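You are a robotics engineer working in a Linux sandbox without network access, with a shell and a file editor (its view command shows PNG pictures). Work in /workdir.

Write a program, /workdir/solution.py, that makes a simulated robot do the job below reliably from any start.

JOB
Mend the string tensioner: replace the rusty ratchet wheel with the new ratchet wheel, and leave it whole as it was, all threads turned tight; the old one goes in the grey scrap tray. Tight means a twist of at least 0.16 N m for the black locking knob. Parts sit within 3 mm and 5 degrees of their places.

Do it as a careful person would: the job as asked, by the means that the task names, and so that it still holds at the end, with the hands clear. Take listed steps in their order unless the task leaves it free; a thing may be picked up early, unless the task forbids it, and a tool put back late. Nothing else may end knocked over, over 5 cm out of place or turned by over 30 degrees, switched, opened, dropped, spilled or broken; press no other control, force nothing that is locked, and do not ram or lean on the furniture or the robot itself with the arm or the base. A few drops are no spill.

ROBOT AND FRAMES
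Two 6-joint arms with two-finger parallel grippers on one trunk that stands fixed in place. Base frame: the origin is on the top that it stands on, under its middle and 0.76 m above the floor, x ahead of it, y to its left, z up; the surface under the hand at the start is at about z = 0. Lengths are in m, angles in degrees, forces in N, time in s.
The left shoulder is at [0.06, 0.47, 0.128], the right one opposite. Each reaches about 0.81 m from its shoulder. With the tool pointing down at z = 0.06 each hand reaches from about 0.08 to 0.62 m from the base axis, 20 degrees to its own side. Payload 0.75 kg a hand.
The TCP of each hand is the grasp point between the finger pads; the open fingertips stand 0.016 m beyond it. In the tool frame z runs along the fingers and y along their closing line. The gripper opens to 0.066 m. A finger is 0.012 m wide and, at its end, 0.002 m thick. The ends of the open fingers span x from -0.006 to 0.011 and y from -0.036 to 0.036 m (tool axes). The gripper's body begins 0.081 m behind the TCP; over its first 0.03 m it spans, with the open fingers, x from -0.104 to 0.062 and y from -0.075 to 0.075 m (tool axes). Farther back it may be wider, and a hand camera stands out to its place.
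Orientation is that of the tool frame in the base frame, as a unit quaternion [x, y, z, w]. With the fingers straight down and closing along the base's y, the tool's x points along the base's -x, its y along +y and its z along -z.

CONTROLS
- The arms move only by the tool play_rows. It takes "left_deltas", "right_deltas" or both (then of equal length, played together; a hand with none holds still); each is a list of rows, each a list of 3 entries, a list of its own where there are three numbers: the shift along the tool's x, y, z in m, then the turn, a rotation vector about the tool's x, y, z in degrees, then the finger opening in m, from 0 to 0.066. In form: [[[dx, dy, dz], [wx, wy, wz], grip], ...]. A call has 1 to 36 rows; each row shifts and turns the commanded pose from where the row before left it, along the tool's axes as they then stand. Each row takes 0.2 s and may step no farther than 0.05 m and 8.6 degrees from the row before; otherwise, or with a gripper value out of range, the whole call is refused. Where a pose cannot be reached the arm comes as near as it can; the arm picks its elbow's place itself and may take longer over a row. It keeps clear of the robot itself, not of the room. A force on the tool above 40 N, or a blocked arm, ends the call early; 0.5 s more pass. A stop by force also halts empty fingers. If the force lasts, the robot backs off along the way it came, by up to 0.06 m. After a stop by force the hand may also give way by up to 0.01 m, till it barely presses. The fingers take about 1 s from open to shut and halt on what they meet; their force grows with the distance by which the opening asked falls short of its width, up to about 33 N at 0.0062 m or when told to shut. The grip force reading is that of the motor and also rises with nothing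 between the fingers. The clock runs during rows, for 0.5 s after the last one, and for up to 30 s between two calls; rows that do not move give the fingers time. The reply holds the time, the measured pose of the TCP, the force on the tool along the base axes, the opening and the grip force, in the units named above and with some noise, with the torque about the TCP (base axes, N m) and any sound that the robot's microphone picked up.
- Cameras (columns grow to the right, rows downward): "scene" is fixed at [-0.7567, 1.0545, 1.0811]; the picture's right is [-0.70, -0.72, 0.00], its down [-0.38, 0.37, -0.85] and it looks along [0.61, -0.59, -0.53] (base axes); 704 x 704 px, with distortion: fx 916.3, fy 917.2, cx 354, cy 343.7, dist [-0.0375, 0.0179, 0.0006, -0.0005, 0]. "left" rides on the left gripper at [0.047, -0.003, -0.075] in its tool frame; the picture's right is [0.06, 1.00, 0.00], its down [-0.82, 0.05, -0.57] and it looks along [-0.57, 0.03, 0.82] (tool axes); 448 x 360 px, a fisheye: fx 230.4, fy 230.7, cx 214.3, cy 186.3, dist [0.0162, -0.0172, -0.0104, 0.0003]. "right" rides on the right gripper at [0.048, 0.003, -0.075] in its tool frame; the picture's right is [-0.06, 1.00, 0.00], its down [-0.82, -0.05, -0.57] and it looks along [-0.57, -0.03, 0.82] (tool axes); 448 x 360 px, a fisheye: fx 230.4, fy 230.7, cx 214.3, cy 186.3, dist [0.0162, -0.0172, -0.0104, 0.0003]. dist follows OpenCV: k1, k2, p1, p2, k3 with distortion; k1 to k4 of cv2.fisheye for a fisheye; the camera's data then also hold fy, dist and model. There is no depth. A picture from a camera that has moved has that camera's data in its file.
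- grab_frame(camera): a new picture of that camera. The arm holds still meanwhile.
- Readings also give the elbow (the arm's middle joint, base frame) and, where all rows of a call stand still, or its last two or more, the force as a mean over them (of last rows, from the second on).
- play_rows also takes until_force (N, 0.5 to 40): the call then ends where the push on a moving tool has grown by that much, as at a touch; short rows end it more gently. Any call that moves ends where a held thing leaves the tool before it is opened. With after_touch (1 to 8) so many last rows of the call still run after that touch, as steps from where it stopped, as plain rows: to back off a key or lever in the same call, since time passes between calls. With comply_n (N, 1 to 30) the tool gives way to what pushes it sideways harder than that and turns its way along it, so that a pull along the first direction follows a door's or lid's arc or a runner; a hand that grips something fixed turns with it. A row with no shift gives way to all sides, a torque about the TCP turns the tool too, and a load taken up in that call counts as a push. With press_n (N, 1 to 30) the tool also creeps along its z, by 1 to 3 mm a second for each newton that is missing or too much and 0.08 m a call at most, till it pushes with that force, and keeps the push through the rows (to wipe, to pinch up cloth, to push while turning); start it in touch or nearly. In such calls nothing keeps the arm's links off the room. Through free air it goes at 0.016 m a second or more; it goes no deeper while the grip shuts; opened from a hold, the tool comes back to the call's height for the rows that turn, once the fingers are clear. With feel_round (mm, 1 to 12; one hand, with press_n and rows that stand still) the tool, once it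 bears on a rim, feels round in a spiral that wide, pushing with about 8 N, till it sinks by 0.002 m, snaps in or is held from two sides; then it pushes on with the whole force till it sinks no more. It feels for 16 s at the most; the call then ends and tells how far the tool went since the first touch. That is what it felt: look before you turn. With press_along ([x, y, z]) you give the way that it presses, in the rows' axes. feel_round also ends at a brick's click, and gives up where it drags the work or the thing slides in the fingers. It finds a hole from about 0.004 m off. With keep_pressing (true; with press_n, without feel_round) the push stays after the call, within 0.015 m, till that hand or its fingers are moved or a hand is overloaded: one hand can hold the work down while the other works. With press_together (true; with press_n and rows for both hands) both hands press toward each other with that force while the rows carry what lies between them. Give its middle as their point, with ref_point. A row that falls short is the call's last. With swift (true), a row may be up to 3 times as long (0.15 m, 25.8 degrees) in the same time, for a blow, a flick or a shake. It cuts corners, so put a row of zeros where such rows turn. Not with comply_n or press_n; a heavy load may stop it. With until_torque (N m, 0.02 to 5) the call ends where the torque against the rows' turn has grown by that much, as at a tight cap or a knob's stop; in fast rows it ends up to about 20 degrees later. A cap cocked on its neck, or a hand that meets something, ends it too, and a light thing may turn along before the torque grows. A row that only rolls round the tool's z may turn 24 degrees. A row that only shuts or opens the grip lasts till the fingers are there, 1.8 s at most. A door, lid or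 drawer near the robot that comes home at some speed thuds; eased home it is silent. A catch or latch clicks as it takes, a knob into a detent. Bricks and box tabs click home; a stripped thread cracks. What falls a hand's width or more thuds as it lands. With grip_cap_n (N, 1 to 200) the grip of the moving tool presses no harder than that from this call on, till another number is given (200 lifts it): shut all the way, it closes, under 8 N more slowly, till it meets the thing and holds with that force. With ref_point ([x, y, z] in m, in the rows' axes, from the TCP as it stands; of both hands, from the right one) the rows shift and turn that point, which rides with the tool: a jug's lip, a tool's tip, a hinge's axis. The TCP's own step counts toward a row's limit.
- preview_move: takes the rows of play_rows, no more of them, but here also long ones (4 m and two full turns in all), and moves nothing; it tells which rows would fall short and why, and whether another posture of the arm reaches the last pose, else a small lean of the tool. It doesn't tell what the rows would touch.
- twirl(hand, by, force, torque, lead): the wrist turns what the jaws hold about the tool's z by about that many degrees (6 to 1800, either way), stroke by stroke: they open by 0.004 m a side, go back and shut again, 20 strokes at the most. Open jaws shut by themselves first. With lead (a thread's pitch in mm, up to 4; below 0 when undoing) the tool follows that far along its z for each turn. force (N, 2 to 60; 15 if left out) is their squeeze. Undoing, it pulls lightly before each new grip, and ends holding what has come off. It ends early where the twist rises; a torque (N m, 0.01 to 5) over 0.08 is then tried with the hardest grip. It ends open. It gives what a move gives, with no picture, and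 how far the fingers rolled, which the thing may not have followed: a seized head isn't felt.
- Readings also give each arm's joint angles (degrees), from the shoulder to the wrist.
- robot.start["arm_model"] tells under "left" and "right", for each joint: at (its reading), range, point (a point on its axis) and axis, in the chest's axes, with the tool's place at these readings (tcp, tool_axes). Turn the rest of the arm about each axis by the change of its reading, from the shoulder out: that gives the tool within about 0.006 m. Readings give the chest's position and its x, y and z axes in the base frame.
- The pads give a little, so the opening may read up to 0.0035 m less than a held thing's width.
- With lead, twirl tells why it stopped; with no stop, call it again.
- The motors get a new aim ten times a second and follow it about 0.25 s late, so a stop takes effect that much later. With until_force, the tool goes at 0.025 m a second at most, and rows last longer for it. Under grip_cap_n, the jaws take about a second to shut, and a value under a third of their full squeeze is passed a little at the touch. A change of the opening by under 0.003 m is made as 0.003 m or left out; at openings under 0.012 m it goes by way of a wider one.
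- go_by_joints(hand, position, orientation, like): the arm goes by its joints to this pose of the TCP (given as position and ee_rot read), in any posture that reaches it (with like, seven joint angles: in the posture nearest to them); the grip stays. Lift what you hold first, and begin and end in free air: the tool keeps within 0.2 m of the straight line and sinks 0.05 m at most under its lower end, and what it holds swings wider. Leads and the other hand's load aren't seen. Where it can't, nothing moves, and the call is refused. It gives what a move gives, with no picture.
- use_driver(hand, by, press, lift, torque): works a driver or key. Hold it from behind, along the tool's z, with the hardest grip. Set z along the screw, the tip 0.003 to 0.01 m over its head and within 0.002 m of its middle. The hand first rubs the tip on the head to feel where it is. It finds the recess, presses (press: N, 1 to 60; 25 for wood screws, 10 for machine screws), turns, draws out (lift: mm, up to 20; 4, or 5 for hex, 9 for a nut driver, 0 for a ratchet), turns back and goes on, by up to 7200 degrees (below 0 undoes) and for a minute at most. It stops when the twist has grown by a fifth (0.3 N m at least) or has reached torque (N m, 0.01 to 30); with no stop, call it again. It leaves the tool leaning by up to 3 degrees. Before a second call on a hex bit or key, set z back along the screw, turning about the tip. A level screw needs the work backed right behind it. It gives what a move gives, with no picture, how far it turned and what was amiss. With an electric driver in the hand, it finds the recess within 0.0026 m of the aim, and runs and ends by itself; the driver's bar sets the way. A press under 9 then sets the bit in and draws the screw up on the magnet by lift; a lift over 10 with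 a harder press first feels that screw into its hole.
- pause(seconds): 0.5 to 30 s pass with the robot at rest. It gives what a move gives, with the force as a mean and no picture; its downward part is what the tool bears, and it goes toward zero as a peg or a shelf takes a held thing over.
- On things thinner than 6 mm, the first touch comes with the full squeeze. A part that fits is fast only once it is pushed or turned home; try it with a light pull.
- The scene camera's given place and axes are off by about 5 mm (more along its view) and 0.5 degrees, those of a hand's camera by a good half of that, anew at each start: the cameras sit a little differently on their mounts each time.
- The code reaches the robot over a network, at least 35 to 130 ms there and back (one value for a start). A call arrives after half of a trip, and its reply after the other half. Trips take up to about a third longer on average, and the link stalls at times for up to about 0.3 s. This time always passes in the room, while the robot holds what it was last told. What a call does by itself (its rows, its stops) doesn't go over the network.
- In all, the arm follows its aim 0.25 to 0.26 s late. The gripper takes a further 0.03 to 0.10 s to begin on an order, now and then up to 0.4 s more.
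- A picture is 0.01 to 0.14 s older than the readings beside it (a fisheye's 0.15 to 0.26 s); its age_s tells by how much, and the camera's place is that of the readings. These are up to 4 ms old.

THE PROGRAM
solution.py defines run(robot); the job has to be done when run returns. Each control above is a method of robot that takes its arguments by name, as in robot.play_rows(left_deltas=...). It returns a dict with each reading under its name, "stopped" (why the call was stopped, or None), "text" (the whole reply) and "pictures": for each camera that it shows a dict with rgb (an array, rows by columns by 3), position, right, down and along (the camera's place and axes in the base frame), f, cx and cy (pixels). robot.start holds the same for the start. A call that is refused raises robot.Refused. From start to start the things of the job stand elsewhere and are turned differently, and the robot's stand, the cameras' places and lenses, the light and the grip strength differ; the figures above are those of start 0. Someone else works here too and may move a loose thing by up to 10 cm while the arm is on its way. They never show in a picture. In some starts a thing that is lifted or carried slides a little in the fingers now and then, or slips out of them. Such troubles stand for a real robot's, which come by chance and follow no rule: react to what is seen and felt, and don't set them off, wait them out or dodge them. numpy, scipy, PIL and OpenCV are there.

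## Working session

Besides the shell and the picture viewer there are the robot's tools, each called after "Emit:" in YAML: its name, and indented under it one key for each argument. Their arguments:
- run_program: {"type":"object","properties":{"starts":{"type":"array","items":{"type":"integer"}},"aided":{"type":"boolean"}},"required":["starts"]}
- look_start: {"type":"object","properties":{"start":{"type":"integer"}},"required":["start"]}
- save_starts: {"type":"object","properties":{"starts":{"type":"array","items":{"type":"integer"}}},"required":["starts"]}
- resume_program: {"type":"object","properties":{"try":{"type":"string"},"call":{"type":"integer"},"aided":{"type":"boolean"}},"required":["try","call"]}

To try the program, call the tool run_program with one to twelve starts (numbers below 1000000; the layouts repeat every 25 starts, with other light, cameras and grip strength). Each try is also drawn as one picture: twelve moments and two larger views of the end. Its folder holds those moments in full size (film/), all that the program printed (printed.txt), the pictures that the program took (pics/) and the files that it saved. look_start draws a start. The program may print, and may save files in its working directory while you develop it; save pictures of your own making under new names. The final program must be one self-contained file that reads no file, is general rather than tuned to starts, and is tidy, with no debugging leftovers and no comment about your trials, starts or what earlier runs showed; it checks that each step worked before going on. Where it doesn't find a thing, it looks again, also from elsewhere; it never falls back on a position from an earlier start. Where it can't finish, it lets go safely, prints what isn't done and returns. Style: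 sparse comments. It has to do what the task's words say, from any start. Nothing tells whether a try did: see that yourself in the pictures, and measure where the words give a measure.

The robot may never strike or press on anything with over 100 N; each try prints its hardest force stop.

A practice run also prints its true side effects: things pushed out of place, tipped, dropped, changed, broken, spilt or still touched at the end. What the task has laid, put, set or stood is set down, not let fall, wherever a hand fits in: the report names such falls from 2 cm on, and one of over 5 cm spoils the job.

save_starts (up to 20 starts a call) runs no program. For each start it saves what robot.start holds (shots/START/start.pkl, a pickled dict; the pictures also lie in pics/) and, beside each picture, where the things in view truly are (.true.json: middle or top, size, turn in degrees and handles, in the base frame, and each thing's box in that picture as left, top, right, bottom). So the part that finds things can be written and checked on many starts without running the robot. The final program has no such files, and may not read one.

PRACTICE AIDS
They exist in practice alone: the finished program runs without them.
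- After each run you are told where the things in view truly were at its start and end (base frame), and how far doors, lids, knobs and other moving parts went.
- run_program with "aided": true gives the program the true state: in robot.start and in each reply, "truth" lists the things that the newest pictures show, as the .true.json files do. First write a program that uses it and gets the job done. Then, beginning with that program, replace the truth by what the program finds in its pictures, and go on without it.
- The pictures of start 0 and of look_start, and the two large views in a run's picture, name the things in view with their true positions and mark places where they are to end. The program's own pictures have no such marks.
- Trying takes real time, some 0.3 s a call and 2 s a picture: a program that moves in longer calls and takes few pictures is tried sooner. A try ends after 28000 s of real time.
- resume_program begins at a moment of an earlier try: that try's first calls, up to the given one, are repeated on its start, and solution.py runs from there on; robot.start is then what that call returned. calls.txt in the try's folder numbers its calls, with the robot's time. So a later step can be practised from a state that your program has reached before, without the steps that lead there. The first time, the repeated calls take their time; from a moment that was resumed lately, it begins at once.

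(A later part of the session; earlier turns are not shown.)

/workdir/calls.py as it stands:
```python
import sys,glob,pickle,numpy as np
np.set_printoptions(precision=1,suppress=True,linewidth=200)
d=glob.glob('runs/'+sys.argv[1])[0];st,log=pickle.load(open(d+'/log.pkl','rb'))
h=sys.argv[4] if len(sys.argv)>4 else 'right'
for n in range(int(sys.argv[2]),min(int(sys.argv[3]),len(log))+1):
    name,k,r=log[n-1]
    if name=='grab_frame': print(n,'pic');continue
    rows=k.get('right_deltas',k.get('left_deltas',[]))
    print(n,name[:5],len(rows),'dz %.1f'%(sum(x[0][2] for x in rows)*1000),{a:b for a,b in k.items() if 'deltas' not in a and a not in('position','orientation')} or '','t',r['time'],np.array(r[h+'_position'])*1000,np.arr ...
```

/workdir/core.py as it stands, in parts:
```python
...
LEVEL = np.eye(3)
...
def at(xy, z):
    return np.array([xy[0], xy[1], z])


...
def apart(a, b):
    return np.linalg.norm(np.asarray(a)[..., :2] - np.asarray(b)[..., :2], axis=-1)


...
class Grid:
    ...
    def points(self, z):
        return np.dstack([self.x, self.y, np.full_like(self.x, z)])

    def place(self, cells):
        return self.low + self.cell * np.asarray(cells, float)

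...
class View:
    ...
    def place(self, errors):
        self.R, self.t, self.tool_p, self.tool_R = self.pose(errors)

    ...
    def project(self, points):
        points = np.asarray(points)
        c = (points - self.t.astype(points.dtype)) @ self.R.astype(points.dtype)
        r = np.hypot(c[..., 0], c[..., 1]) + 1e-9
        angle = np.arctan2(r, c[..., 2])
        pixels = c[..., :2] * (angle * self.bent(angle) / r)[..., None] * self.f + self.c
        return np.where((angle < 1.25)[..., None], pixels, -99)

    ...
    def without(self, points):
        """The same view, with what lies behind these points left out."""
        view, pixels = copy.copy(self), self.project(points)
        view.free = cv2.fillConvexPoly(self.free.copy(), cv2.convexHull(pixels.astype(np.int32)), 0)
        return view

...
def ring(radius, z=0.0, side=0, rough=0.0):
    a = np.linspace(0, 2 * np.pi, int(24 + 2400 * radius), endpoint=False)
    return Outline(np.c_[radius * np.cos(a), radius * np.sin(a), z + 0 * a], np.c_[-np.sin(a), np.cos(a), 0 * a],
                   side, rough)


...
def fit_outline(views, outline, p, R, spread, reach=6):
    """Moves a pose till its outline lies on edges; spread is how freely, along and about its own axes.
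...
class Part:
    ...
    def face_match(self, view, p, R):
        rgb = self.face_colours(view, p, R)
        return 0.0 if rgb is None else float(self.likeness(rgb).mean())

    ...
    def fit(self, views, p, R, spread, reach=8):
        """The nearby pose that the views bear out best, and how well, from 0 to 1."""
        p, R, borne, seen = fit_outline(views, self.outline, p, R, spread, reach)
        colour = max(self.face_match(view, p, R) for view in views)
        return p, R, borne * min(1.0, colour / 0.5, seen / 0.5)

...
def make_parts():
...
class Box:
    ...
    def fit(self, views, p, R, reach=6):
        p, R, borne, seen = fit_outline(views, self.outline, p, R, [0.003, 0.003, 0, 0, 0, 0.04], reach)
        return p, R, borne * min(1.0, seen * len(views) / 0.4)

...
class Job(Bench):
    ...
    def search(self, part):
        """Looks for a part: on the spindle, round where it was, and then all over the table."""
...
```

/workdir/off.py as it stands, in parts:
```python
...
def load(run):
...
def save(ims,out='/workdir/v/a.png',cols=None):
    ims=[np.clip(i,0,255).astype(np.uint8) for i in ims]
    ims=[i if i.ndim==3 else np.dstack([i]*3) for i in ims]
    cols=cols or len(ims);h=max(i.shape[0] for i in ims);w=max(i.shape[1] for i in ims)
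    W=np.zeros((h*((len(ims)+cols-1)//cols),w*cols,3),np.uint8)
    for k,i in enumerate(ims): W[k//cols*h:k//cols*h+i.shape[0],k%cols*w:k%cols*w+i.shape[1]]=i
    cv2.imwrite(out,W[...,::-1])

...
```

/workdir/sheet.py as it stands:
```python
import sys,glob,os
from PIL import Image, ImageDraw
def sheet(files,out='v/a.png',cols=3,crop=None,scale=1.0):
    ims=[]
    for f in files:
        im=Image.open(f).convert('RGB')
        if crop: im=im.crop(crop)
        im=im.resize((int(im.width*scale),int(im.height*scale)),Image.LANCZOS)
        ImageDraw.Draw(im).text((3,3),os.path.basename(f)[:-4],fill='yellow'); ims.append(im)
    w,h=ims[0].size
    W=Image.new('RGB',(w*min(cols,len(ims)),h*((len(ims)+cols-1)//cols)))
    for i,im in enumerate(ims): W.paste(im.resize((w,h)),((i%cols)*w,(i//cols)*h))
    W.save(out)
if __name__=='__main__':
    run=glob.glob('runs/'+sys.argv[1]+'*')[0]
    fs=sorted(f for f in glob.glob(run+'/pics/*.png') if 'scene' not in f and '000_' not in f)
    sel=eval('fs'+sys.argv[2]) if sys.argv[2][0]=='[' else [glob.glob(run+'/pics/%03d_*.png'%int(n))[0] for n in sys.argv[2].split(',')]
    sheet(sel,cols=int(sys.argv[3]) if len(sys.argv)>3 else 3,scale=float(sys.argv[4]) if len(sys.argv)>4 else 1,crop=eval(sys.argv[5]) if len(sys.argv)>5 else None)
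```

```bash
cd /workdir && python3 - <<'E'
import pickle,glob,numpy as np
for d in sorted(glob.glob('runs/018_*')+glob.glob('runs/022_*')):
    st, log = pickle.load(open(d+'/log.pkl','rb'))
    for i,(n,k,r) in enumerate(log):
        if n=='twirl':
            h=k['hand']; p=log[i-1][2]; pp=log[i-2][2]
            print(d[5:],i+1,h[0],'q6 %4.0f->%4.0f z %.1f->%.1f dxy %s dt %2.0f F %s Tz %s'%(p[h+'_joint angles'][6],r[h+'_joint angles'][6],p[h+'_position'][2]*1e3,r[h+'_position'][2]*1e3,np.round((np.array(r[h+'_position'])-p[h+'_position'])[:2]*1e3,1),r['time']-p['time'],p[h+'_wrist_force'],pp[h+'_ft_torque'][2]), (r['stopped'] or '')[:12], r['text'].split('rolled')[1][:18].replace('\n',' '))
E
grep -E ' roll | send ' runs/022_start13/notes.txt | tail -9 | cut -c1-150
```

```text
018_start11 430 r q6   19->  64 z 141.5->144.9 dxy [ 0.9 -0.5] dt 14 F [-0.7, -0.5, 6.7] Tz -0.19 the twist at : 7.0 strokes: 2 s
018_start17 354 r q6   19->  70 z 141.0->144.7 dxy [0.2 0.1] dt 14 F [2.3, 1.6, 10.5] Tz -0.18 the twist at : 7.0 strokes: 2 s
018_start24 572 r q6   25->  43 z 138.9->141.7 dxy [-0.9 -0.4] dt 18 F [0.3, -0.7, 7.3] Tz -0.15 the twist at : 11.0 strokes: 2 
018_start30 374 r q6   20->  30 z 144.8->145.7 dxy [-1.8 -1. ] dt 13 F [-0.9, -0.4, 6.7] Tz -0.26 the twist at : 0.0 strokes: 2 s
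022_start1 405 r q6 -148-> -53 z 135.3->134.8 dxy [-3.6 -6.9] dt 38 F [-0.2, -3.4, 7.1] Tz -0.17 the twist at : 22.0 strokes: 2 
022_start10 414 r q6  163-> 136 z 136.1->140.8 dxy [-2.6  5.1] dt 60 F [0.5, 0.5, 6.7] Tz -0.17 the twist at : 5.0 strokes: 3 s
022_start12 497 r q6 -119-> -13 z 135.3->130.8 dxy [-7.5 -0.4] dt 42 F [-0.5, -0.2, 5.2] Tz -0.26 the twist at : 48.0 strokes: 2 
022_start13 417 r q6 -130->-114 z 137.7->144.2 dxy [13.7  1.6] dt 26 F [-0.7, -0.7, 6.2] Tz -0.32 the grip shu : 7.0 strokes: 1 s
022_start13 432 r q6 -160->-148 z 134.0->138.2 dxy [1.8 0.3] dt 18 F [0.9, 0.6, 6.5] Tz -0.33 the twist at : 11.0 strokes: 2 
022_start14 372 l q6  108->  70 z 136.5->140.6 dxy [-4.9 -0.8] dt 14 F [-0.7, 1.2, 6.8] Tz -0.22 the twist at : 7.0 strokes: 2 s
022_start16 429 r q6 -136-> -93 z 137.0->131.8 dxy [ 5.7 -8.1] dt 16 F [-0.9, -2.8, 6.8] Tz -0.11 the twist at : 50.0 strokes: 2 
022_start19 370 l q6 -166->-175 z 132.9->145.1 dxy [-3.5 -5.8] dt 52 F [-1.1, 1.4, 7.1] Tz 0.04 the grip shu : 1.0 strokes: 1 s
022_start19 386 l q6  160-> 148 z 129.8->133.2 dxy [0.2 1.4] dt 18 F [-0.9, 0.3, 8.1] Tz -0.3 the twist at : 7.0 strokes: 2 s
022_start20 366 r q6  126-> 175 z 137.0->145.2 dxy [0.5 1. ] dt 64 F [0.2, 0.0, 8.8] Tz -0.15  : 3.0 strokes: 3
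022_start20 382 r q6 -161->-114 z 136.2->137.8 dxy [-1.2 -1. ] dt 14 F [-1.3, -0.7, 6.4] Tz -0.16 the twist at : 11.0 strokes: 2 
022_start21 429 r q6 -142->-129 z 136.6->140.3 dxy [-0.8  0. ] dt 19 F [0.6, -1.5, 6.3] Tz -0.26 the twist at : 7.0 strokes: 2 s
022_start6 447 r q6  154-> 159 z 133.5->130.3 dxy [0.5 2.4] dt 64 F [0.7, -0.6, 7.4] Tz -0.33  : 6.0 strokes: 2
022_start6 463 r q6 -164->-142 z 133.6->136.5 dxy [ 1.3 -1. ] dt 18 F [0.0, -0.4, 6.9] Tz -0.25 the twist at : 7.0 strokes: 2 s
022_start7 447 r q6 -150->-114 z 132.6->138.0 dxy [ 3.1 -1.4] dt 27 F [-1.0, -2.0, 4.4] Tz -0.16 the twist at : 22.0 strokes: 2 
395   667 roll [190.8 -62.0 138.5] F [-4. -9. -5.] Tz 0.02 q6 165
399   679 roll [190.0 -60.2 137.4] F [-4. -3. -0.] Tz 0.06 q6 164
403   690 roll [190.0 -60.8 137.6] F [-2. -1.  0.] Tz 0.06 q6 164
407   700 roll [190.3 -60.8 136.5] F [-1.  2.  0.] Tz 0.07 q6 164
411   710 roll [190.2 -60.9 137.2] F [-4. -8.  0.] Tz 0.05 q6 164
416   718 send in row 3 (he torque grew by the amount [196.4 -61.4 137.1] F [-1. -1.  6.]
416   718 roll [196.4 -61.4 137.1] F [-1. -1.  6.] Tz -0.05 q6 -130
431   760 send in row 2 (he torque grew by the amount [191.8 -61.3 133.3] F [1. 1. 6.]
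431   760 roll [191.8 -61.3 133.3] F [1. 1. 6.] Tz 0.09 q6 -160
```

```bash
cd /workdir && python3 calls.py 022_start21 214 232; python3 - <<'E'
import pickle
st, log = pickle.load(open('runs/022_start21/log.pkl','rb'))
for j in range(218,232):
    r=log[j][2]
    print(j+1,[ (x['centre'],x['tilt']) for x in r.get('truth',[]) if 'new' in x['name']], r['stopped'], [l for l in r['text'].splitlines() if 'sound' in l or 'heard' in l])
E
grep -E '^(20[0-9]|21[0-9]|22[0-9]|23[0-9]|24[0-9]|25[0-9]) ' runs/022_start21/notes.txt | cut -c1-170; ls runs/022_start18/pics | wc -l; python3 sheet.py 022_start18 '[-16:-8]' 4 0.8
```

```text
214 play_ 9 dz -2.4  t 382.5 [ 211.8 -364.6  204.6] [2.6 0.2 0.3] w 66.0 
215 play_ 9 dz -0.9  t 384.9 [ 211.8 -364.6  204.7] [ 1.6  1.6 -0.5] w 66.0 
216 play_ 12 dz 45.2 {'until_force': 8} t 388.2 [ 211.9 -364.6  204.9] [0.1 0.4 1.1] w 66.0 stopped in row 9 (left hand): the force on the tool changed 
217 go_by 0 dz 0.0 {'hand': 'left', 'like': [74.5, 36.1, 0.0, 55.2, 2.5, 90.4, -39.4]} t 389.1 [ 211.9 -364.6  204.8] [-0.3  0.2  0.9] w 66.0 
218 play_ 4 dz 0.0  t 390.5 [ 211.8 -364.6  204.8] [-0.3  0.6  1. ] w 66.0 
219 pic
220 play_ 19 dz 77.0 {'until_force': 10} t 391.9 [ 211.8 -364.6  204.7] [0.2 0.  0.6] w 66.0 stopped in row 2 (left hand): the force on the tool changed 
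221 go_by 0 dz 0.0 {'hand': 'left', 'like': [74.4, 35.9, 0.0, 55.7, 2.4, 89.9, -39.4]} t 392.8 [ 211.8 -364.6  204.7] [-0.8  0.5  0. ] w 66.0 
222 play_ 4 dz 0.0  t 394.3 [ 211.8 -364.6  204.7] [-0.9  1.2  0. ] w 66.0 
223 play_ 18 dz 76.1 {'until_force': 13} t 396.0 [ 211.8 -364.6  204.7] [-0.6 -0.3  0.5] w 66.0 stopped in row 2 (left hand): the force on the tool changed 
224 go_by 0 dz 0.0 {'hand': 'left', 'like': [74.6, 36.6, 0.0, 57.7, 2.6, 87.8, -39.5]} t 396.9 [ 211.8 -364.6  204.6] [-0.2 -0.1 -0.8] w 66.0 
225 play_ 4 dz 0.0  t 398.3 [ 211.8 -364.7  204.6] [-0.1  0.5  1. ] w 66.0 
226 play_ 14 dz 59.2 {'until_force': 15} t 400.1 [ 211.8 -364.7  204.6] [-0.2 -0.1 -0.7] w 66.0 stopped in row 3 (left hand): the force on the tool changed 
227 go_by 0 dz 0.0 {'hand': 'left', 'like': [74.6, 37.0, 0.0, 58.9, 2.6, 86.4, -39.5]} t 400.9 [ 211.8 -364.7  204.6] [-1.4 -0.3  0.3] w 66.0 
228 play_ 4 dz 0.0  t 402.4 [ 211.8 -364.7  204.6] [-0.3  0.2 -0.1] w 66.0 
229 play_ 3 dz 0.0  t 403.8 [ 211.8 -364.7  204.6] [0.1 0.4 0.2] w 66.0 
230 play_ 5 dz -37.2  t 405.5 [ 211.8 -364.7  204.5] [-0.5 -0.8  0.3] w 66.0 
231 pic
232 play_ 3 dz 0.0  t 406.9 [ 211.8 -364.7  204.5] [0.  1.  0.1] w 66.0 
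219 [([0.196, -0.031, 0.115], 3)] None []
220 [([0.196, -0.03, 0.114], 1)] stopped in row 2 (left hand): the force on the tool changed by as much as was asked; the commanded pose now lies on the row's line, as far along as the tool got []
221 [([0.195, -0.03, 0.11], 1)] None []
222 [([0.195, -0.03, 0.109], 1)] None []
223 [([0.195, -0.031, 0.098], 1)] stopped in row 2 (left hand): the force on the tool changed by as much as was asked; the commanded pose now lies on the row's line, as far along as the tool got []
224 [([0.195, -0.031, 0.094], 1)] None []
225 [([0.195, -0.031, 0.094], 1)] None []
226 [([0.195, -0.031, 0.088], 1)] stopped in row 3 (left hand): the force on the tool changed by as much as was asked; the commanded pose now lies on the row's line, as far along as the tool got []
227 [([0.195, -0.031, 0.085], 1)] None []
228 [([0.195, -0.031, 0.084], 1)] None []
229 [([0.195, -0.031, 0.038], 0)] None []
230 [([0.195, -0.031, 0.038], 0)] None []
231 [([0.195, -0.031, 0.038], 0)] None []
232 [([0.195, -0.031, 0.038], 0)] None []
200   359 refit new ratch [190.5 235.0 24.9] tilt [0.0 0.0] moved 0.5 q 0.55 T[208.0 231.0 15.0] t0
202   363 lower True off [0.8 -0.6 1.6] F [-0. -1.  4.]
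203   363 refit new ratch [189.5 234.9 23.8] tilt [0.0 0.0] moved 1.5 q 0.61 T[208.0 231.0 15.0] t0
205   368 lower True off [1.7 -1.1 1.3] F [ 1. -1.  4.]
206   368 refit new ratch [189.8 235.0 23.8] tilt [0.0 0.0] moved 0.3 q 0.60 T[208.0 231.0 15.0] t0
206   368 reach_round left [-0.2 0.3 0.6] pitch -0
212   377 in_hand new ratch [182.1 -23.3 154.5] held [1.0 0.7 -1.2] tilt [3.2 0.1] w 51.0 F [-3.  9. -2.] q 0.59 T[196.0 -28.0 145.0] t1
215   385 aim off [0.1 -0.3 -0.7]
217   389 send in row 9 (e force on the tool changed  [180.6 -30.6 126.3] F [-1.  2.  8.]
219   390 in_hand new ratch [181.7 -26.3 124.6] held [1.0 0.7 -1.3] tilt [2.9 0.1] w 51.0 F [-0.  1.  8.] q 0.59 T[196.0 -31.0 115.0] t3
221   393 send in row 2 (e force on the tool changed  [179.2 -30.7 120.8] F [-3.  3. -1.]
224   397 send in row 2 (e force on the tool changed  [179.2 -30.9 105.4] F [ 1. -1.  2.]
227   401 send in row 3 (e force on the tool changed  [179.1 -31.0 95.8] F [-0. -2.  2.]
228   402 lower False off [-1.5 -1.8 50.2] F [ 1. -2.  2.]
231   406 !! refit the new ratchet wheel is not where it should be q 0.21
241   427 confirm new ratch [182.3 -26.3 45.0] True q 0.40 T[195.0 -31.0 38.0] t0
241   427 search new ratchet wheel [180.2 -26.4 45.8] T[195.0 -31.0 38.0] t0
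241   427 recover ok
241   427 persist ===== 7 new ratchet wheel T[195.0 -31.0 38.0] t0
244   431 refit brass dru [225.9 -187.3 13.6] tilt [0.0 0.0] moved 0.6 q 0.68 T[238.0 -192.0 7.0] t0
246   435 lower True off [0.7 1.3 0.2] F [1. 2. 4.]
247   435 refit brass dru [225.7 -187.9 15.0] tilt [0.0 0.0] moved 1.5 q 0.72 T[238.0 -192.0 7.0] t0
247   435 reach_round right [1.7 0.2 -1.0] pitch -0
253   445 in_hand brass dru [182.7 -26.7 153.6] held [1.9 -0.2 -1.6] tilt [-0.4 -0.1] w 47.4 F [ 1. -1.  1.] q 0.61 T[197.0 -31.0 146.0] t0
255   450 aim off [-0.1 0.3 -0.4]
257   454 send in row 12 the force on the tool change [183.2 -21.9 121.4] F [-1. -1.  3.]
259   455 in_hand brass dru [180.9 -26.7 117.8] held [2.0 -0.1 -1.9] tilt [-0.9 -0.2] w 47.4 F [-0.  1.  2.] q 0.66 T[195.0 -31.0 110.0] t1
188
```

View /workdir/v/a.png

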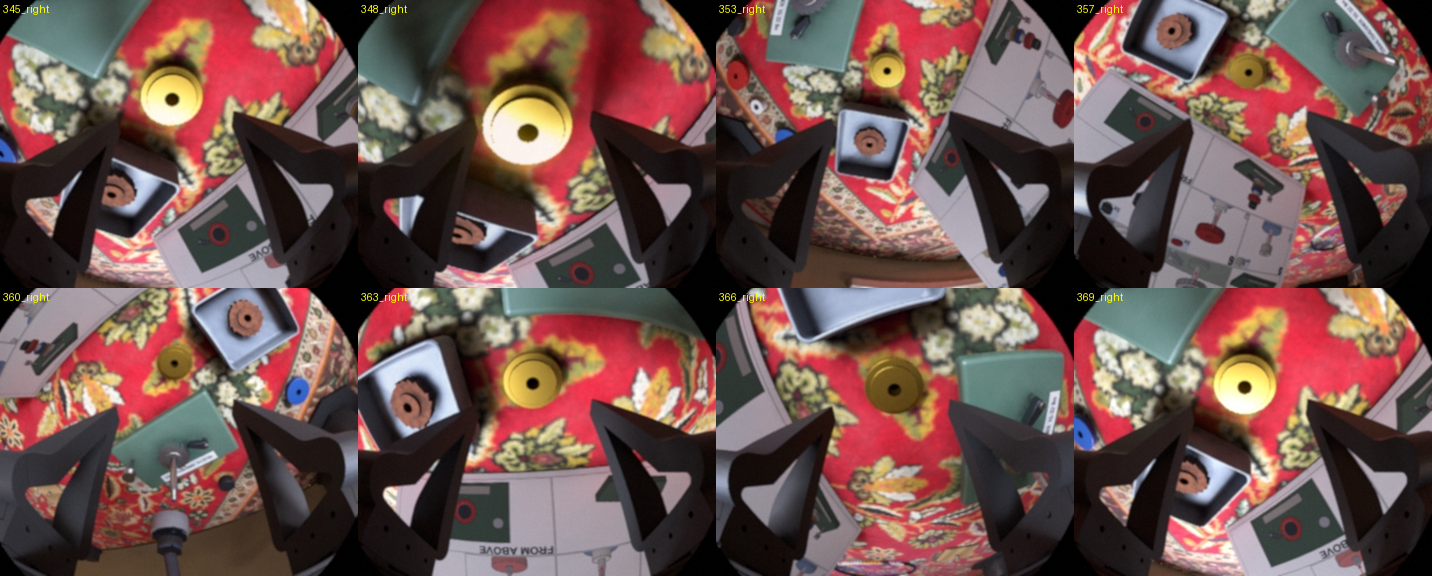

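```bash
cd /workdir && python3 calls.py 022_start21 216 228 left | cut -c1-170; grep -A12 "def screw_on" src_017/g_job.py | head -5; for d in runs/022*; do echo $d $(grep -c 'force on the tool' $d/notes.txt) $(grep -c ' aim ' $d/notes.txt); done; grep -h 'lower' runs/022*/notes.txt | awk '{gsub(/[\[\]]/,""); if ($8>3.5) print}' | cut -c1-80
```

```text
216 play_ 12 dz 45.2 {'until_force': 8} t 388.2 [190.8 -32.  129.1] [-1.   5.5 -3. ] w 51.0 stopped in row 9 (left hand): the force on the tool changed 
217 go_by 0 dz 0.0 {'hand': 'left', 'like': [74.5, 36.1, 0.0, 55.2, 2.5, 90.4, -39.4]} t 389.1 [190.8 -32.1 129. ] [-0.6  2.1  7.6] w 51.0 
218 play_ 4 dz 0.0  t 390.5 [190.7 -32.1 129. ] [-0.3  0.6  7.9] w 51.0 
219 pic
220 play_ 19 dz 77.0 {'until_force': 10} t 391.9 [190.8 -32.3 128.2] [ 1.3 -2.8  1.7] w 50.8 stopped in row 2 (left hand): the force on the tool changed 
221 go_by 0 dz 0.0 {'hand': 'left', 'like': [74.4, 35.9, 0.0, 55.7, 2.4, 89.9, -39.4]} t 392.8 [189.4 -32.3 123.5] [-2.7  3.3 -1.2] w 50.8 
222 play_ 4 dz 0.0  t 394.3 [189.5 -32.3 122.9] [-1.9  3.6 -0.9] w 50.8 
223 play_ 18 dz 76.1 {'until_force': 13} t 396.0 [189.2 -32.3 111.5] [-3.5  7.9 -6. ] w 50.8 stopped in row 2 (left hand): the force on the tool changed 
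224 go_by 0 dz 0.0 {'hand': 'left', 'like': [74.6, 36.6, 0.0, 57.7, 2.6, 87.8, -39.5]} t 396.9 [189.3 -32.6 108.1] [ 0.6 -1.4  2. ] w 50.8 
225 play_ 4 dz 0.0  t 398.3 [189.3 -32.6 107.6] [ 0.6 -1.5  2. ] w 50.8 
226 play_ 14 dz 59.2 {'until_force': 15} t 400.1 [189.4 -32.7 101.7] [-2.3  6.8 -4.6] w 50.8 stopped in row 3 (left hand): the force on the tool changed 
227 go_by 0 dz 0.0 {'hand': 'left', 'like': [74.6, 37.0, 0.0, 58.9, 2.6, 86.4, -39.5]} t 400.9 [189.2 -32.7  98.5] [-0.1 -2.3  2.3] w 50.8 
228 play_ 4 dz 0.0  t 402.4 [189.2 -32.7  98.1] [ 0.4 -0.5  2. ] w 50.8 
    def screw_on(self, knob):
        arm = self.bring(knob, self.spindle)
        self.enter(arm, arm.upright(self.spindle, STROKE / 2), 0.006)
        arm.holds = None
        top = at(self.spindle, knob.p[2])
runs/022_start1 12 6
runs/022_start10 18 9
runs/022_start12 30 16
runs/022_start13 15 7
runs/022_start14 6 6
runs/022_start16 7 6
runs/022_start18 2 1
runs/022_start19 9 6
runs/022_start20 13 6
runs/022_start21 21 11
runs/022_start6 22 9
runs/022_start7 15 7
188   331 lower True off 0.3 6.3 9.1 F -3.  3. 11.
247   429 lower True off 0.5 3.8 6.6 F -4. -0. 10.
254   438 lower True off 1.2 5.1 7.6 F -4. -0. 10.
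243   423 lower True off 0.5 -2.5 4.2 F -1. -1.  8.
258   440 lower True off -0.2 -1.0 4.2 F -1. -2.  8.
271   487 lower True off -0.1 0.3 3.9 F -0. -1.  6.
228   402 lower False off -1.5 -1.8 50.2 F  1. -2.  2.
246   420 lower True off 0.9 -2.1 3.6 F -0. -1.  8.
```

```bash
cd /workdir && python3 - <<'E'
import glob,re,collections,numpy as np
D=collections.defaultdict(list)
for d in sorted(glob.glob('runs/018_*')+glob.glob('runs/022_*')):
    for l in open(d+'/notes.txt'):
        m=re.search(r' (refit|in_hand) (.{9}).* q (\d\.\d\d) T\[(\S+) (\S+) (\S+)\]',l)
        if m:
            z=float(m[6]); kind=m[1] if m[1]=='in_hand' else 'spindle' if z>30 else 'table'
            D[(kind,m[2])].append(float(m[3]))
for k in sorted(D): v=np.sort(D[k]); print(k,len(v),v[:6],'med %.2f'%np.median(v))
E
```

```text
('in_hand', 'black loc') 103 [0.67 0.67 0.68 0.69 0.69 0.71] med 0.76
('in_hand', 'blue drum') 58 [0.73 0.74 0.74 0.74 0.77 0.77] med 0.81
('in_hand', 'brass dru') 48 [0.26 0.5  0.52 0.54 0.55 0.57] med 0.63
('in_hand', 'new ratch') 50 [0.41 0.48 0.49 0.49 0.49 0.49] med 0.57
('in_hand', 'red hand ') 52 [0.61 0.68 0.68 0.7  0.7  0.72] med 0.77
('in_hand', 'rusty rat') 18 [0.63 0.64 0.64 0.65 0.67 0.67] med 0.68
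('in_hand', 'white nyl') 55 [0.72 0.73 0.73 0.74 0.75 0.77] med 0.83
('spindle', 'black loc') 64 [0.59 0.6  0.61 0.62 0.62 0.62] med 0.75
('spindle', 'blue drum') 60 [0.54 0.56 0.56 0.56 0.57 0.57] med 0.66
('spindle', 'brass dru') 56 [0.45 0.47 0.47 0.47 0.49 0.49] med 0.53
('spindle', 'new ratch') 15 [0.34 0.39 0.41 0.41 0.42 0.43] med 0.44
('spindle', 'red hand ') 56 [0.55 0.57 0.62 0.63 0.64 0.64] med 0.69
('spindle', 'rusty rat') 44 [0.41 0.41 0.42 0.42 0.42 0.42] med 0.46
('spindle', 'white nyl') 55 [0.54 0.57 0.57 0.58 0.59 0.59] med 0.63
('table', 'black loc') 56 [0.62 0.62 0.63 0.64 0.64 0.65] med 0.69
('table', 'blue drum') 51 [0.66 0.68 0.68 0.69 0.7  0.74] med 0.83
('table', 'brass dru') 62 [0.46 0.46 0.48 0.54 0.57 0.58] med 0.66
('table', 'new ratch') 84 [0.49 0.49 0.49 0.5  0.51 0.51] med 0.57
('table', 'red hand ') 50 [0.64 0.64 0.69 0.7  0.71 0.71] med 0.76
('table', 'rusty rat') 18 [0.56 0.62 0.63 0.63 0.64 0.64] med 0.66
('table', 'white nyl') 49 [0.76 0.78 0.8  0.8  0.81 0.81] med 0.87
```

```bash
cd /workdir && cat > an38.py <<'E'
from off import *
ims=[]
for run,n in (('022_start18',230),('022_start21',231),('022_start21',241),('022_start18',236),('022_start7',None),('022_start14',None)):
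    arms,V,st,log=load(run); d='runs/'+run
    S=pickle.load(open(sorted(glob.glob(d+'/state_*.pkl'))[0],'rb'))
    for h in arms: arms[h].errors=S['errors'][h]
    if n is None: n=int([l for l in open(d+'/notes.txt') if '===== 7' in l][0].split()[0])
    v=[v for v in V if v.n==n][0]; v.place(v.arm.errors)
    P=make_parts(); part=P[1] if n!=236 else P[2]
    p0=at(S['spindle'],.045) if n!=236 else np.array([.3381,-.2122,.013])
    p,R,borne,seen=fit_outline([v],part.outline,p0,LEVEL,[.002,.002,.001,0,0,0],8)
    print(run,n,(p-p0)*1000,borne,seen,part.face_match(v,p,R))
    u=v.project(p+part.outline.points@R.T); c=v.project(p).astype(int)
    im=cv2.resize(v.rgb,None,fx=3,fy=3,interpolation=cv2.INTER_CUBIC)
    for x in u[::2]: cv2.circle(im,tuple(((x+.5)*3-.5).astype(int).tolist()),1,(0,255,0),-1)
    y,x=max(0,c[1]*3-200),max(0,c[0]*3-200)
    ims.append(im[y:y+400,x:x+400])
save(ims,cols=3)
E
python3 an38.py
```

```text
022_start18 230 [-0.44 -1.75  0.03] 0.3382647671938054 1.0 0.917107105255127
022_start21 231 [-2.38 -0.98  0.33] 0.4274583236939054 1.0 0.9105208516120911
022_start21 241 [-1.69 -1.24  0.57] 0.39092812144227973 1.0 0.9559965133666992
022_start18 236 [-0.07  0.57  1.31] 0.593586370894942 0.9427312775330396 0.18939387798309326
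022_start7 249 [-0.26 -0.16 -0.79] 0.4255477234264044 1.0 0.8897919058799744
022_start14 231 [ 0.73 -0.06 -0.12] 0.40880954002301095 1.0 0.7819173336029053
```

View /workdir/v/a.png

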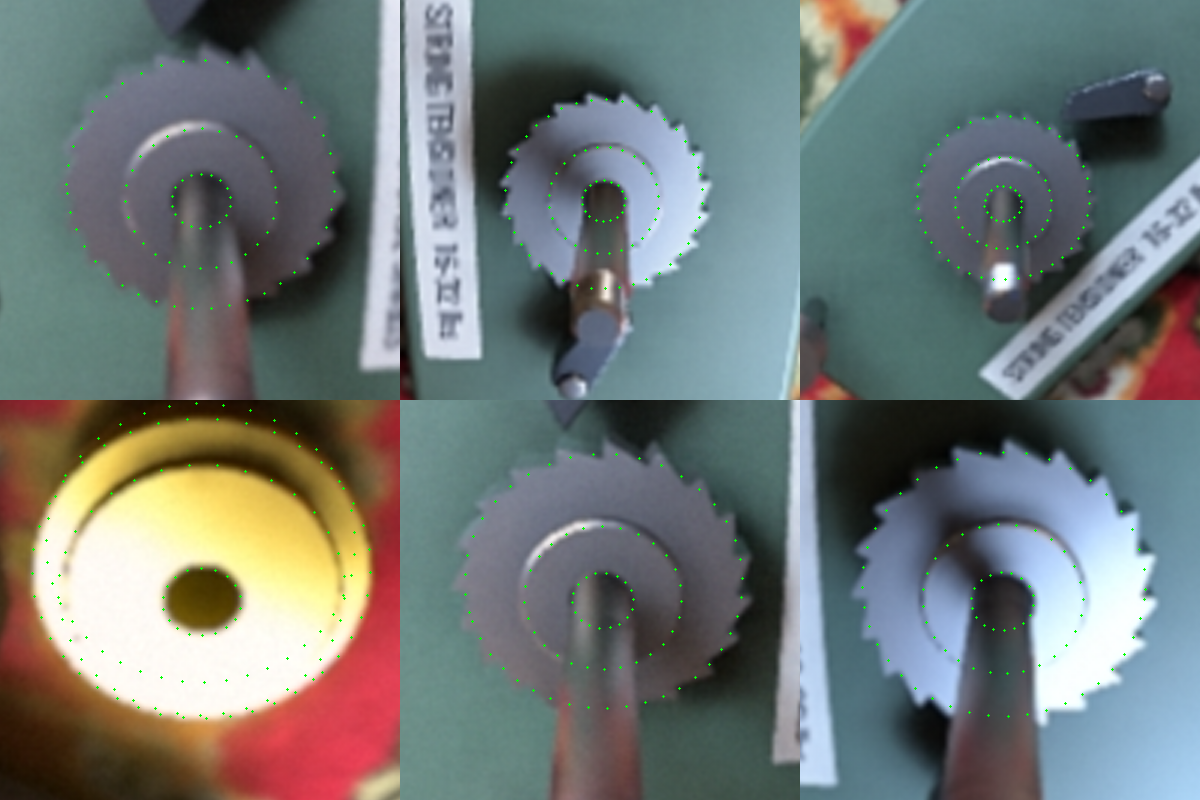

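```bash
cd /workdir && cat > an39.py <<'E'
from off import *
import collections
from multiprocessing import Pool
def one(d):
    out=[]
    arms,V,st,log=load(d[5:])
    fs=sorted(glob.glob(d+'/state_*.pkl'))
    S=pickle.load(open(fs[0],'rb'))
    for h in arms: arms[h].errors=S['errors'][h]
    P=make_parts()
    for v in V[18:]:
        v.place(v.arm.errors)
        if v.width<.06 or apart(v.tool_p,S['spindle'])>.09: continue
        b=v.truth['tensioner base']['centre']
        for k,part in enumerate(P):
            x=v.truth.get(part.name)
            on=lambda q: (lambda x: x is not None and apart(x['centre'],b)<.005)(v.truth.get(q.name))
            if any(on(q) for q in P[max(k+1,2):]): continue
            if k==0 and on(P[1]) or k==1 and on(P[0]): continue
            p0=at(S['spindle'],part.seat+part.height)
            w=v.without(np.vstack([at(S['spindle'],0)+ring(.0058,z).points for z in (p0[2]+.008,.123)])) if k<6 else v
            out.append((k,on(part),part.fit([v],p0,LEVEL,[.004,.004,.002,0,0,0])[2],part.fit([w],p0,LEVEL,[.004,.004,.002,0,0,0])[2]))
    return out
R=sum(Pool(4).map(one,sorted(glob.glob('runs/018_*')+glob.glob('runs/022_*'))),[])
R=np.array(R)
for k in range(7):
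    for c in (2,3):
        a=np.sort(R[(R[:,0]==k)&(R[:,1]==1),c]); b=np.sort(R[(R[:,0]==k)&(R[:,1]==0),c])[::-1]
        print(k,'plain ' if c==2 else 'masked','there',len(a),a[:5],'absent',len(b),b[:5])
E
nproc; time python3 an39.py
```

```text
2
0 plain  there 44 [0.41 0.41 0.42 0.42 0.42] absent 0 []
0 masked there 44 [0.49 0.49 0.49 0.5  0.5 ] absent 0 []
1 plain  there 18 [0.38 0.4  0.41 0.42 0.43] absent 0 []
1 masked there 18 [0.44 0.45 0.46 0.48 0.49] absent 0 []
2 plain  there 61 [0.   0.   0.44 0.45 0.45] absent 62 [0.05 0.04 0.04 0.04 0.04]
2 masked there 61 [0.   0.   0.5  0.51 0.54] absent 62 [0.07 0.06 0.06 0.06 0.05]
3 plain  there 62 [0.53 0.53 0.54 0.55 0.56] absent 123 [0.01 0.01 0.   0.   0.  ]
3 masked there 62 [0.57 0.65 0.65 0.67 0.68] absent 123 [0.01 0.01 0.01 0.   0.  ]
4 plain  there 55 [0.54 0.57 0.57 0.58 0.59] absent 185 [0.25 0.22 0.22 0.19 0.17]
4 masked there 55 [0.73 0.74 0.75 0.75 0.76] absent 185 [0.25 0.24 0.2  0.18 0.18]
5 plain  there 59 [0.55 0.57 0.62 0.62 0.62] absent 240 [0.22 0.2  0.19 0.18 0.18]
5 masked there 59 [0.61 0.63 0.67 0.67 0.7 ] absent 240 [0.22 0.21 0.2  0.18 0.18]
6 plain  there 64 [0.59 0.6  0.61 0.61 0.62] absent 299 [0.27 0.24 0.22 0.21 0.21]
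6 masked there 64 [0.59 0.6  0.61 0.61 0.62] absent 299 [0.27 0.24 0.22 0.21 0.21]
real	0m7.441s
user	0m12.138s
sys	0m2.282s
```

```bash
cd /workdir && ls runs/018_start11 | head -30 | tr '\n' ' '; sed -n '/def screw_on/,/twirl/p' src_017/g_job.py; python3 calls.py 018_start11 424 431 | cut -c1-170
```

```text
calls.txt film film.png log.pkl notes.txt pics printed.txt solution.py state_040.pkl state_098.pkl state_117.pkl state_134.pkl state_153.pkl state_172.pkl state_191.pkl state_218.pkl state_256.pkl state_308.pkl state_339.pkl state_371.pkl state_434.pkl state_440.pkl truth.pkl     def screw_on(self, knob):
        arm = self.bring(knob, self.spindle)
        self.enter(arm, arm.upright(self.spindle, STROKE / 2), 0.006)
        arm.holds = None
        top = at(self.spindle, knob.p[2])
        for _ in range(12):
            if arm.roll(STROKE, until_torque=0.12):
                break
            top[2] = max(top[2] - CLIMB, 0.133)
            self.next_stroke(arm, 1, top + UP * knob.grip[2])
            arm.look()  #DEV
        arm.read(self.robot.twirl(hand=arm.side, by=90, force=30, torque=0.3, lead=PITCH * 1000))
424 play_ 1 dz 0.0  t 802.2 [248.1   1.7 141.7] [-2.7 -3.9 -2.8] w 45.7 
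425 play_ 15 dz 0.0  t 805.8 [249.4   2.4 143.1] [-1.7 -5.3 -0.2] w 45.7 
426 play_ 4 dz -12.8  t 807.1 [248.5  -0.7 141.5] [ 6.5 15.   2.1] w 45.7 
427 play_ 2 dz 0.0 {'grip_cap_n': 20} t 808.7 [248.1  -0.8 141.8] [ 4.   9.8 -0.5] w 32.5 
428 play_ 15 dz 0.0 {'until_torque': 0.12} t 812.4 [248.3   0.  141.5] [-3.2 -8.5 -2.6] w 32.5 stopped in row 9 (right hand): the torque grew by the amount
429 go_by 0 dz 0.0 {'hand': 'right', 'like': [68.7, 30.1, 0.0, 63.1, -1.4, 85.5, 19.6]} t 813.1 [248.1   0.  141.5] [-0.7 -0.5  6.7] w 32.5 
430 twirl 0 dz 0.0 {'hand': 'right', 'by': 90, 'force': 30, 'torque': 0.3, 'lead': 1.25} t 827.3 [249.   -0.5 144.9] [ 0.  -2.2 -0.9] w 49.5 the twist at the wrist rose t
431 go_by 0 dz 0.0 {'hand': 'right', 'like': [68.8, 30.5, 0.0, 61.8, -1.8, 86.9, 63.6]} t 828.1 [248.9  -0.3 142.2] [0.6 2.4 2.9] w 49.5 
```

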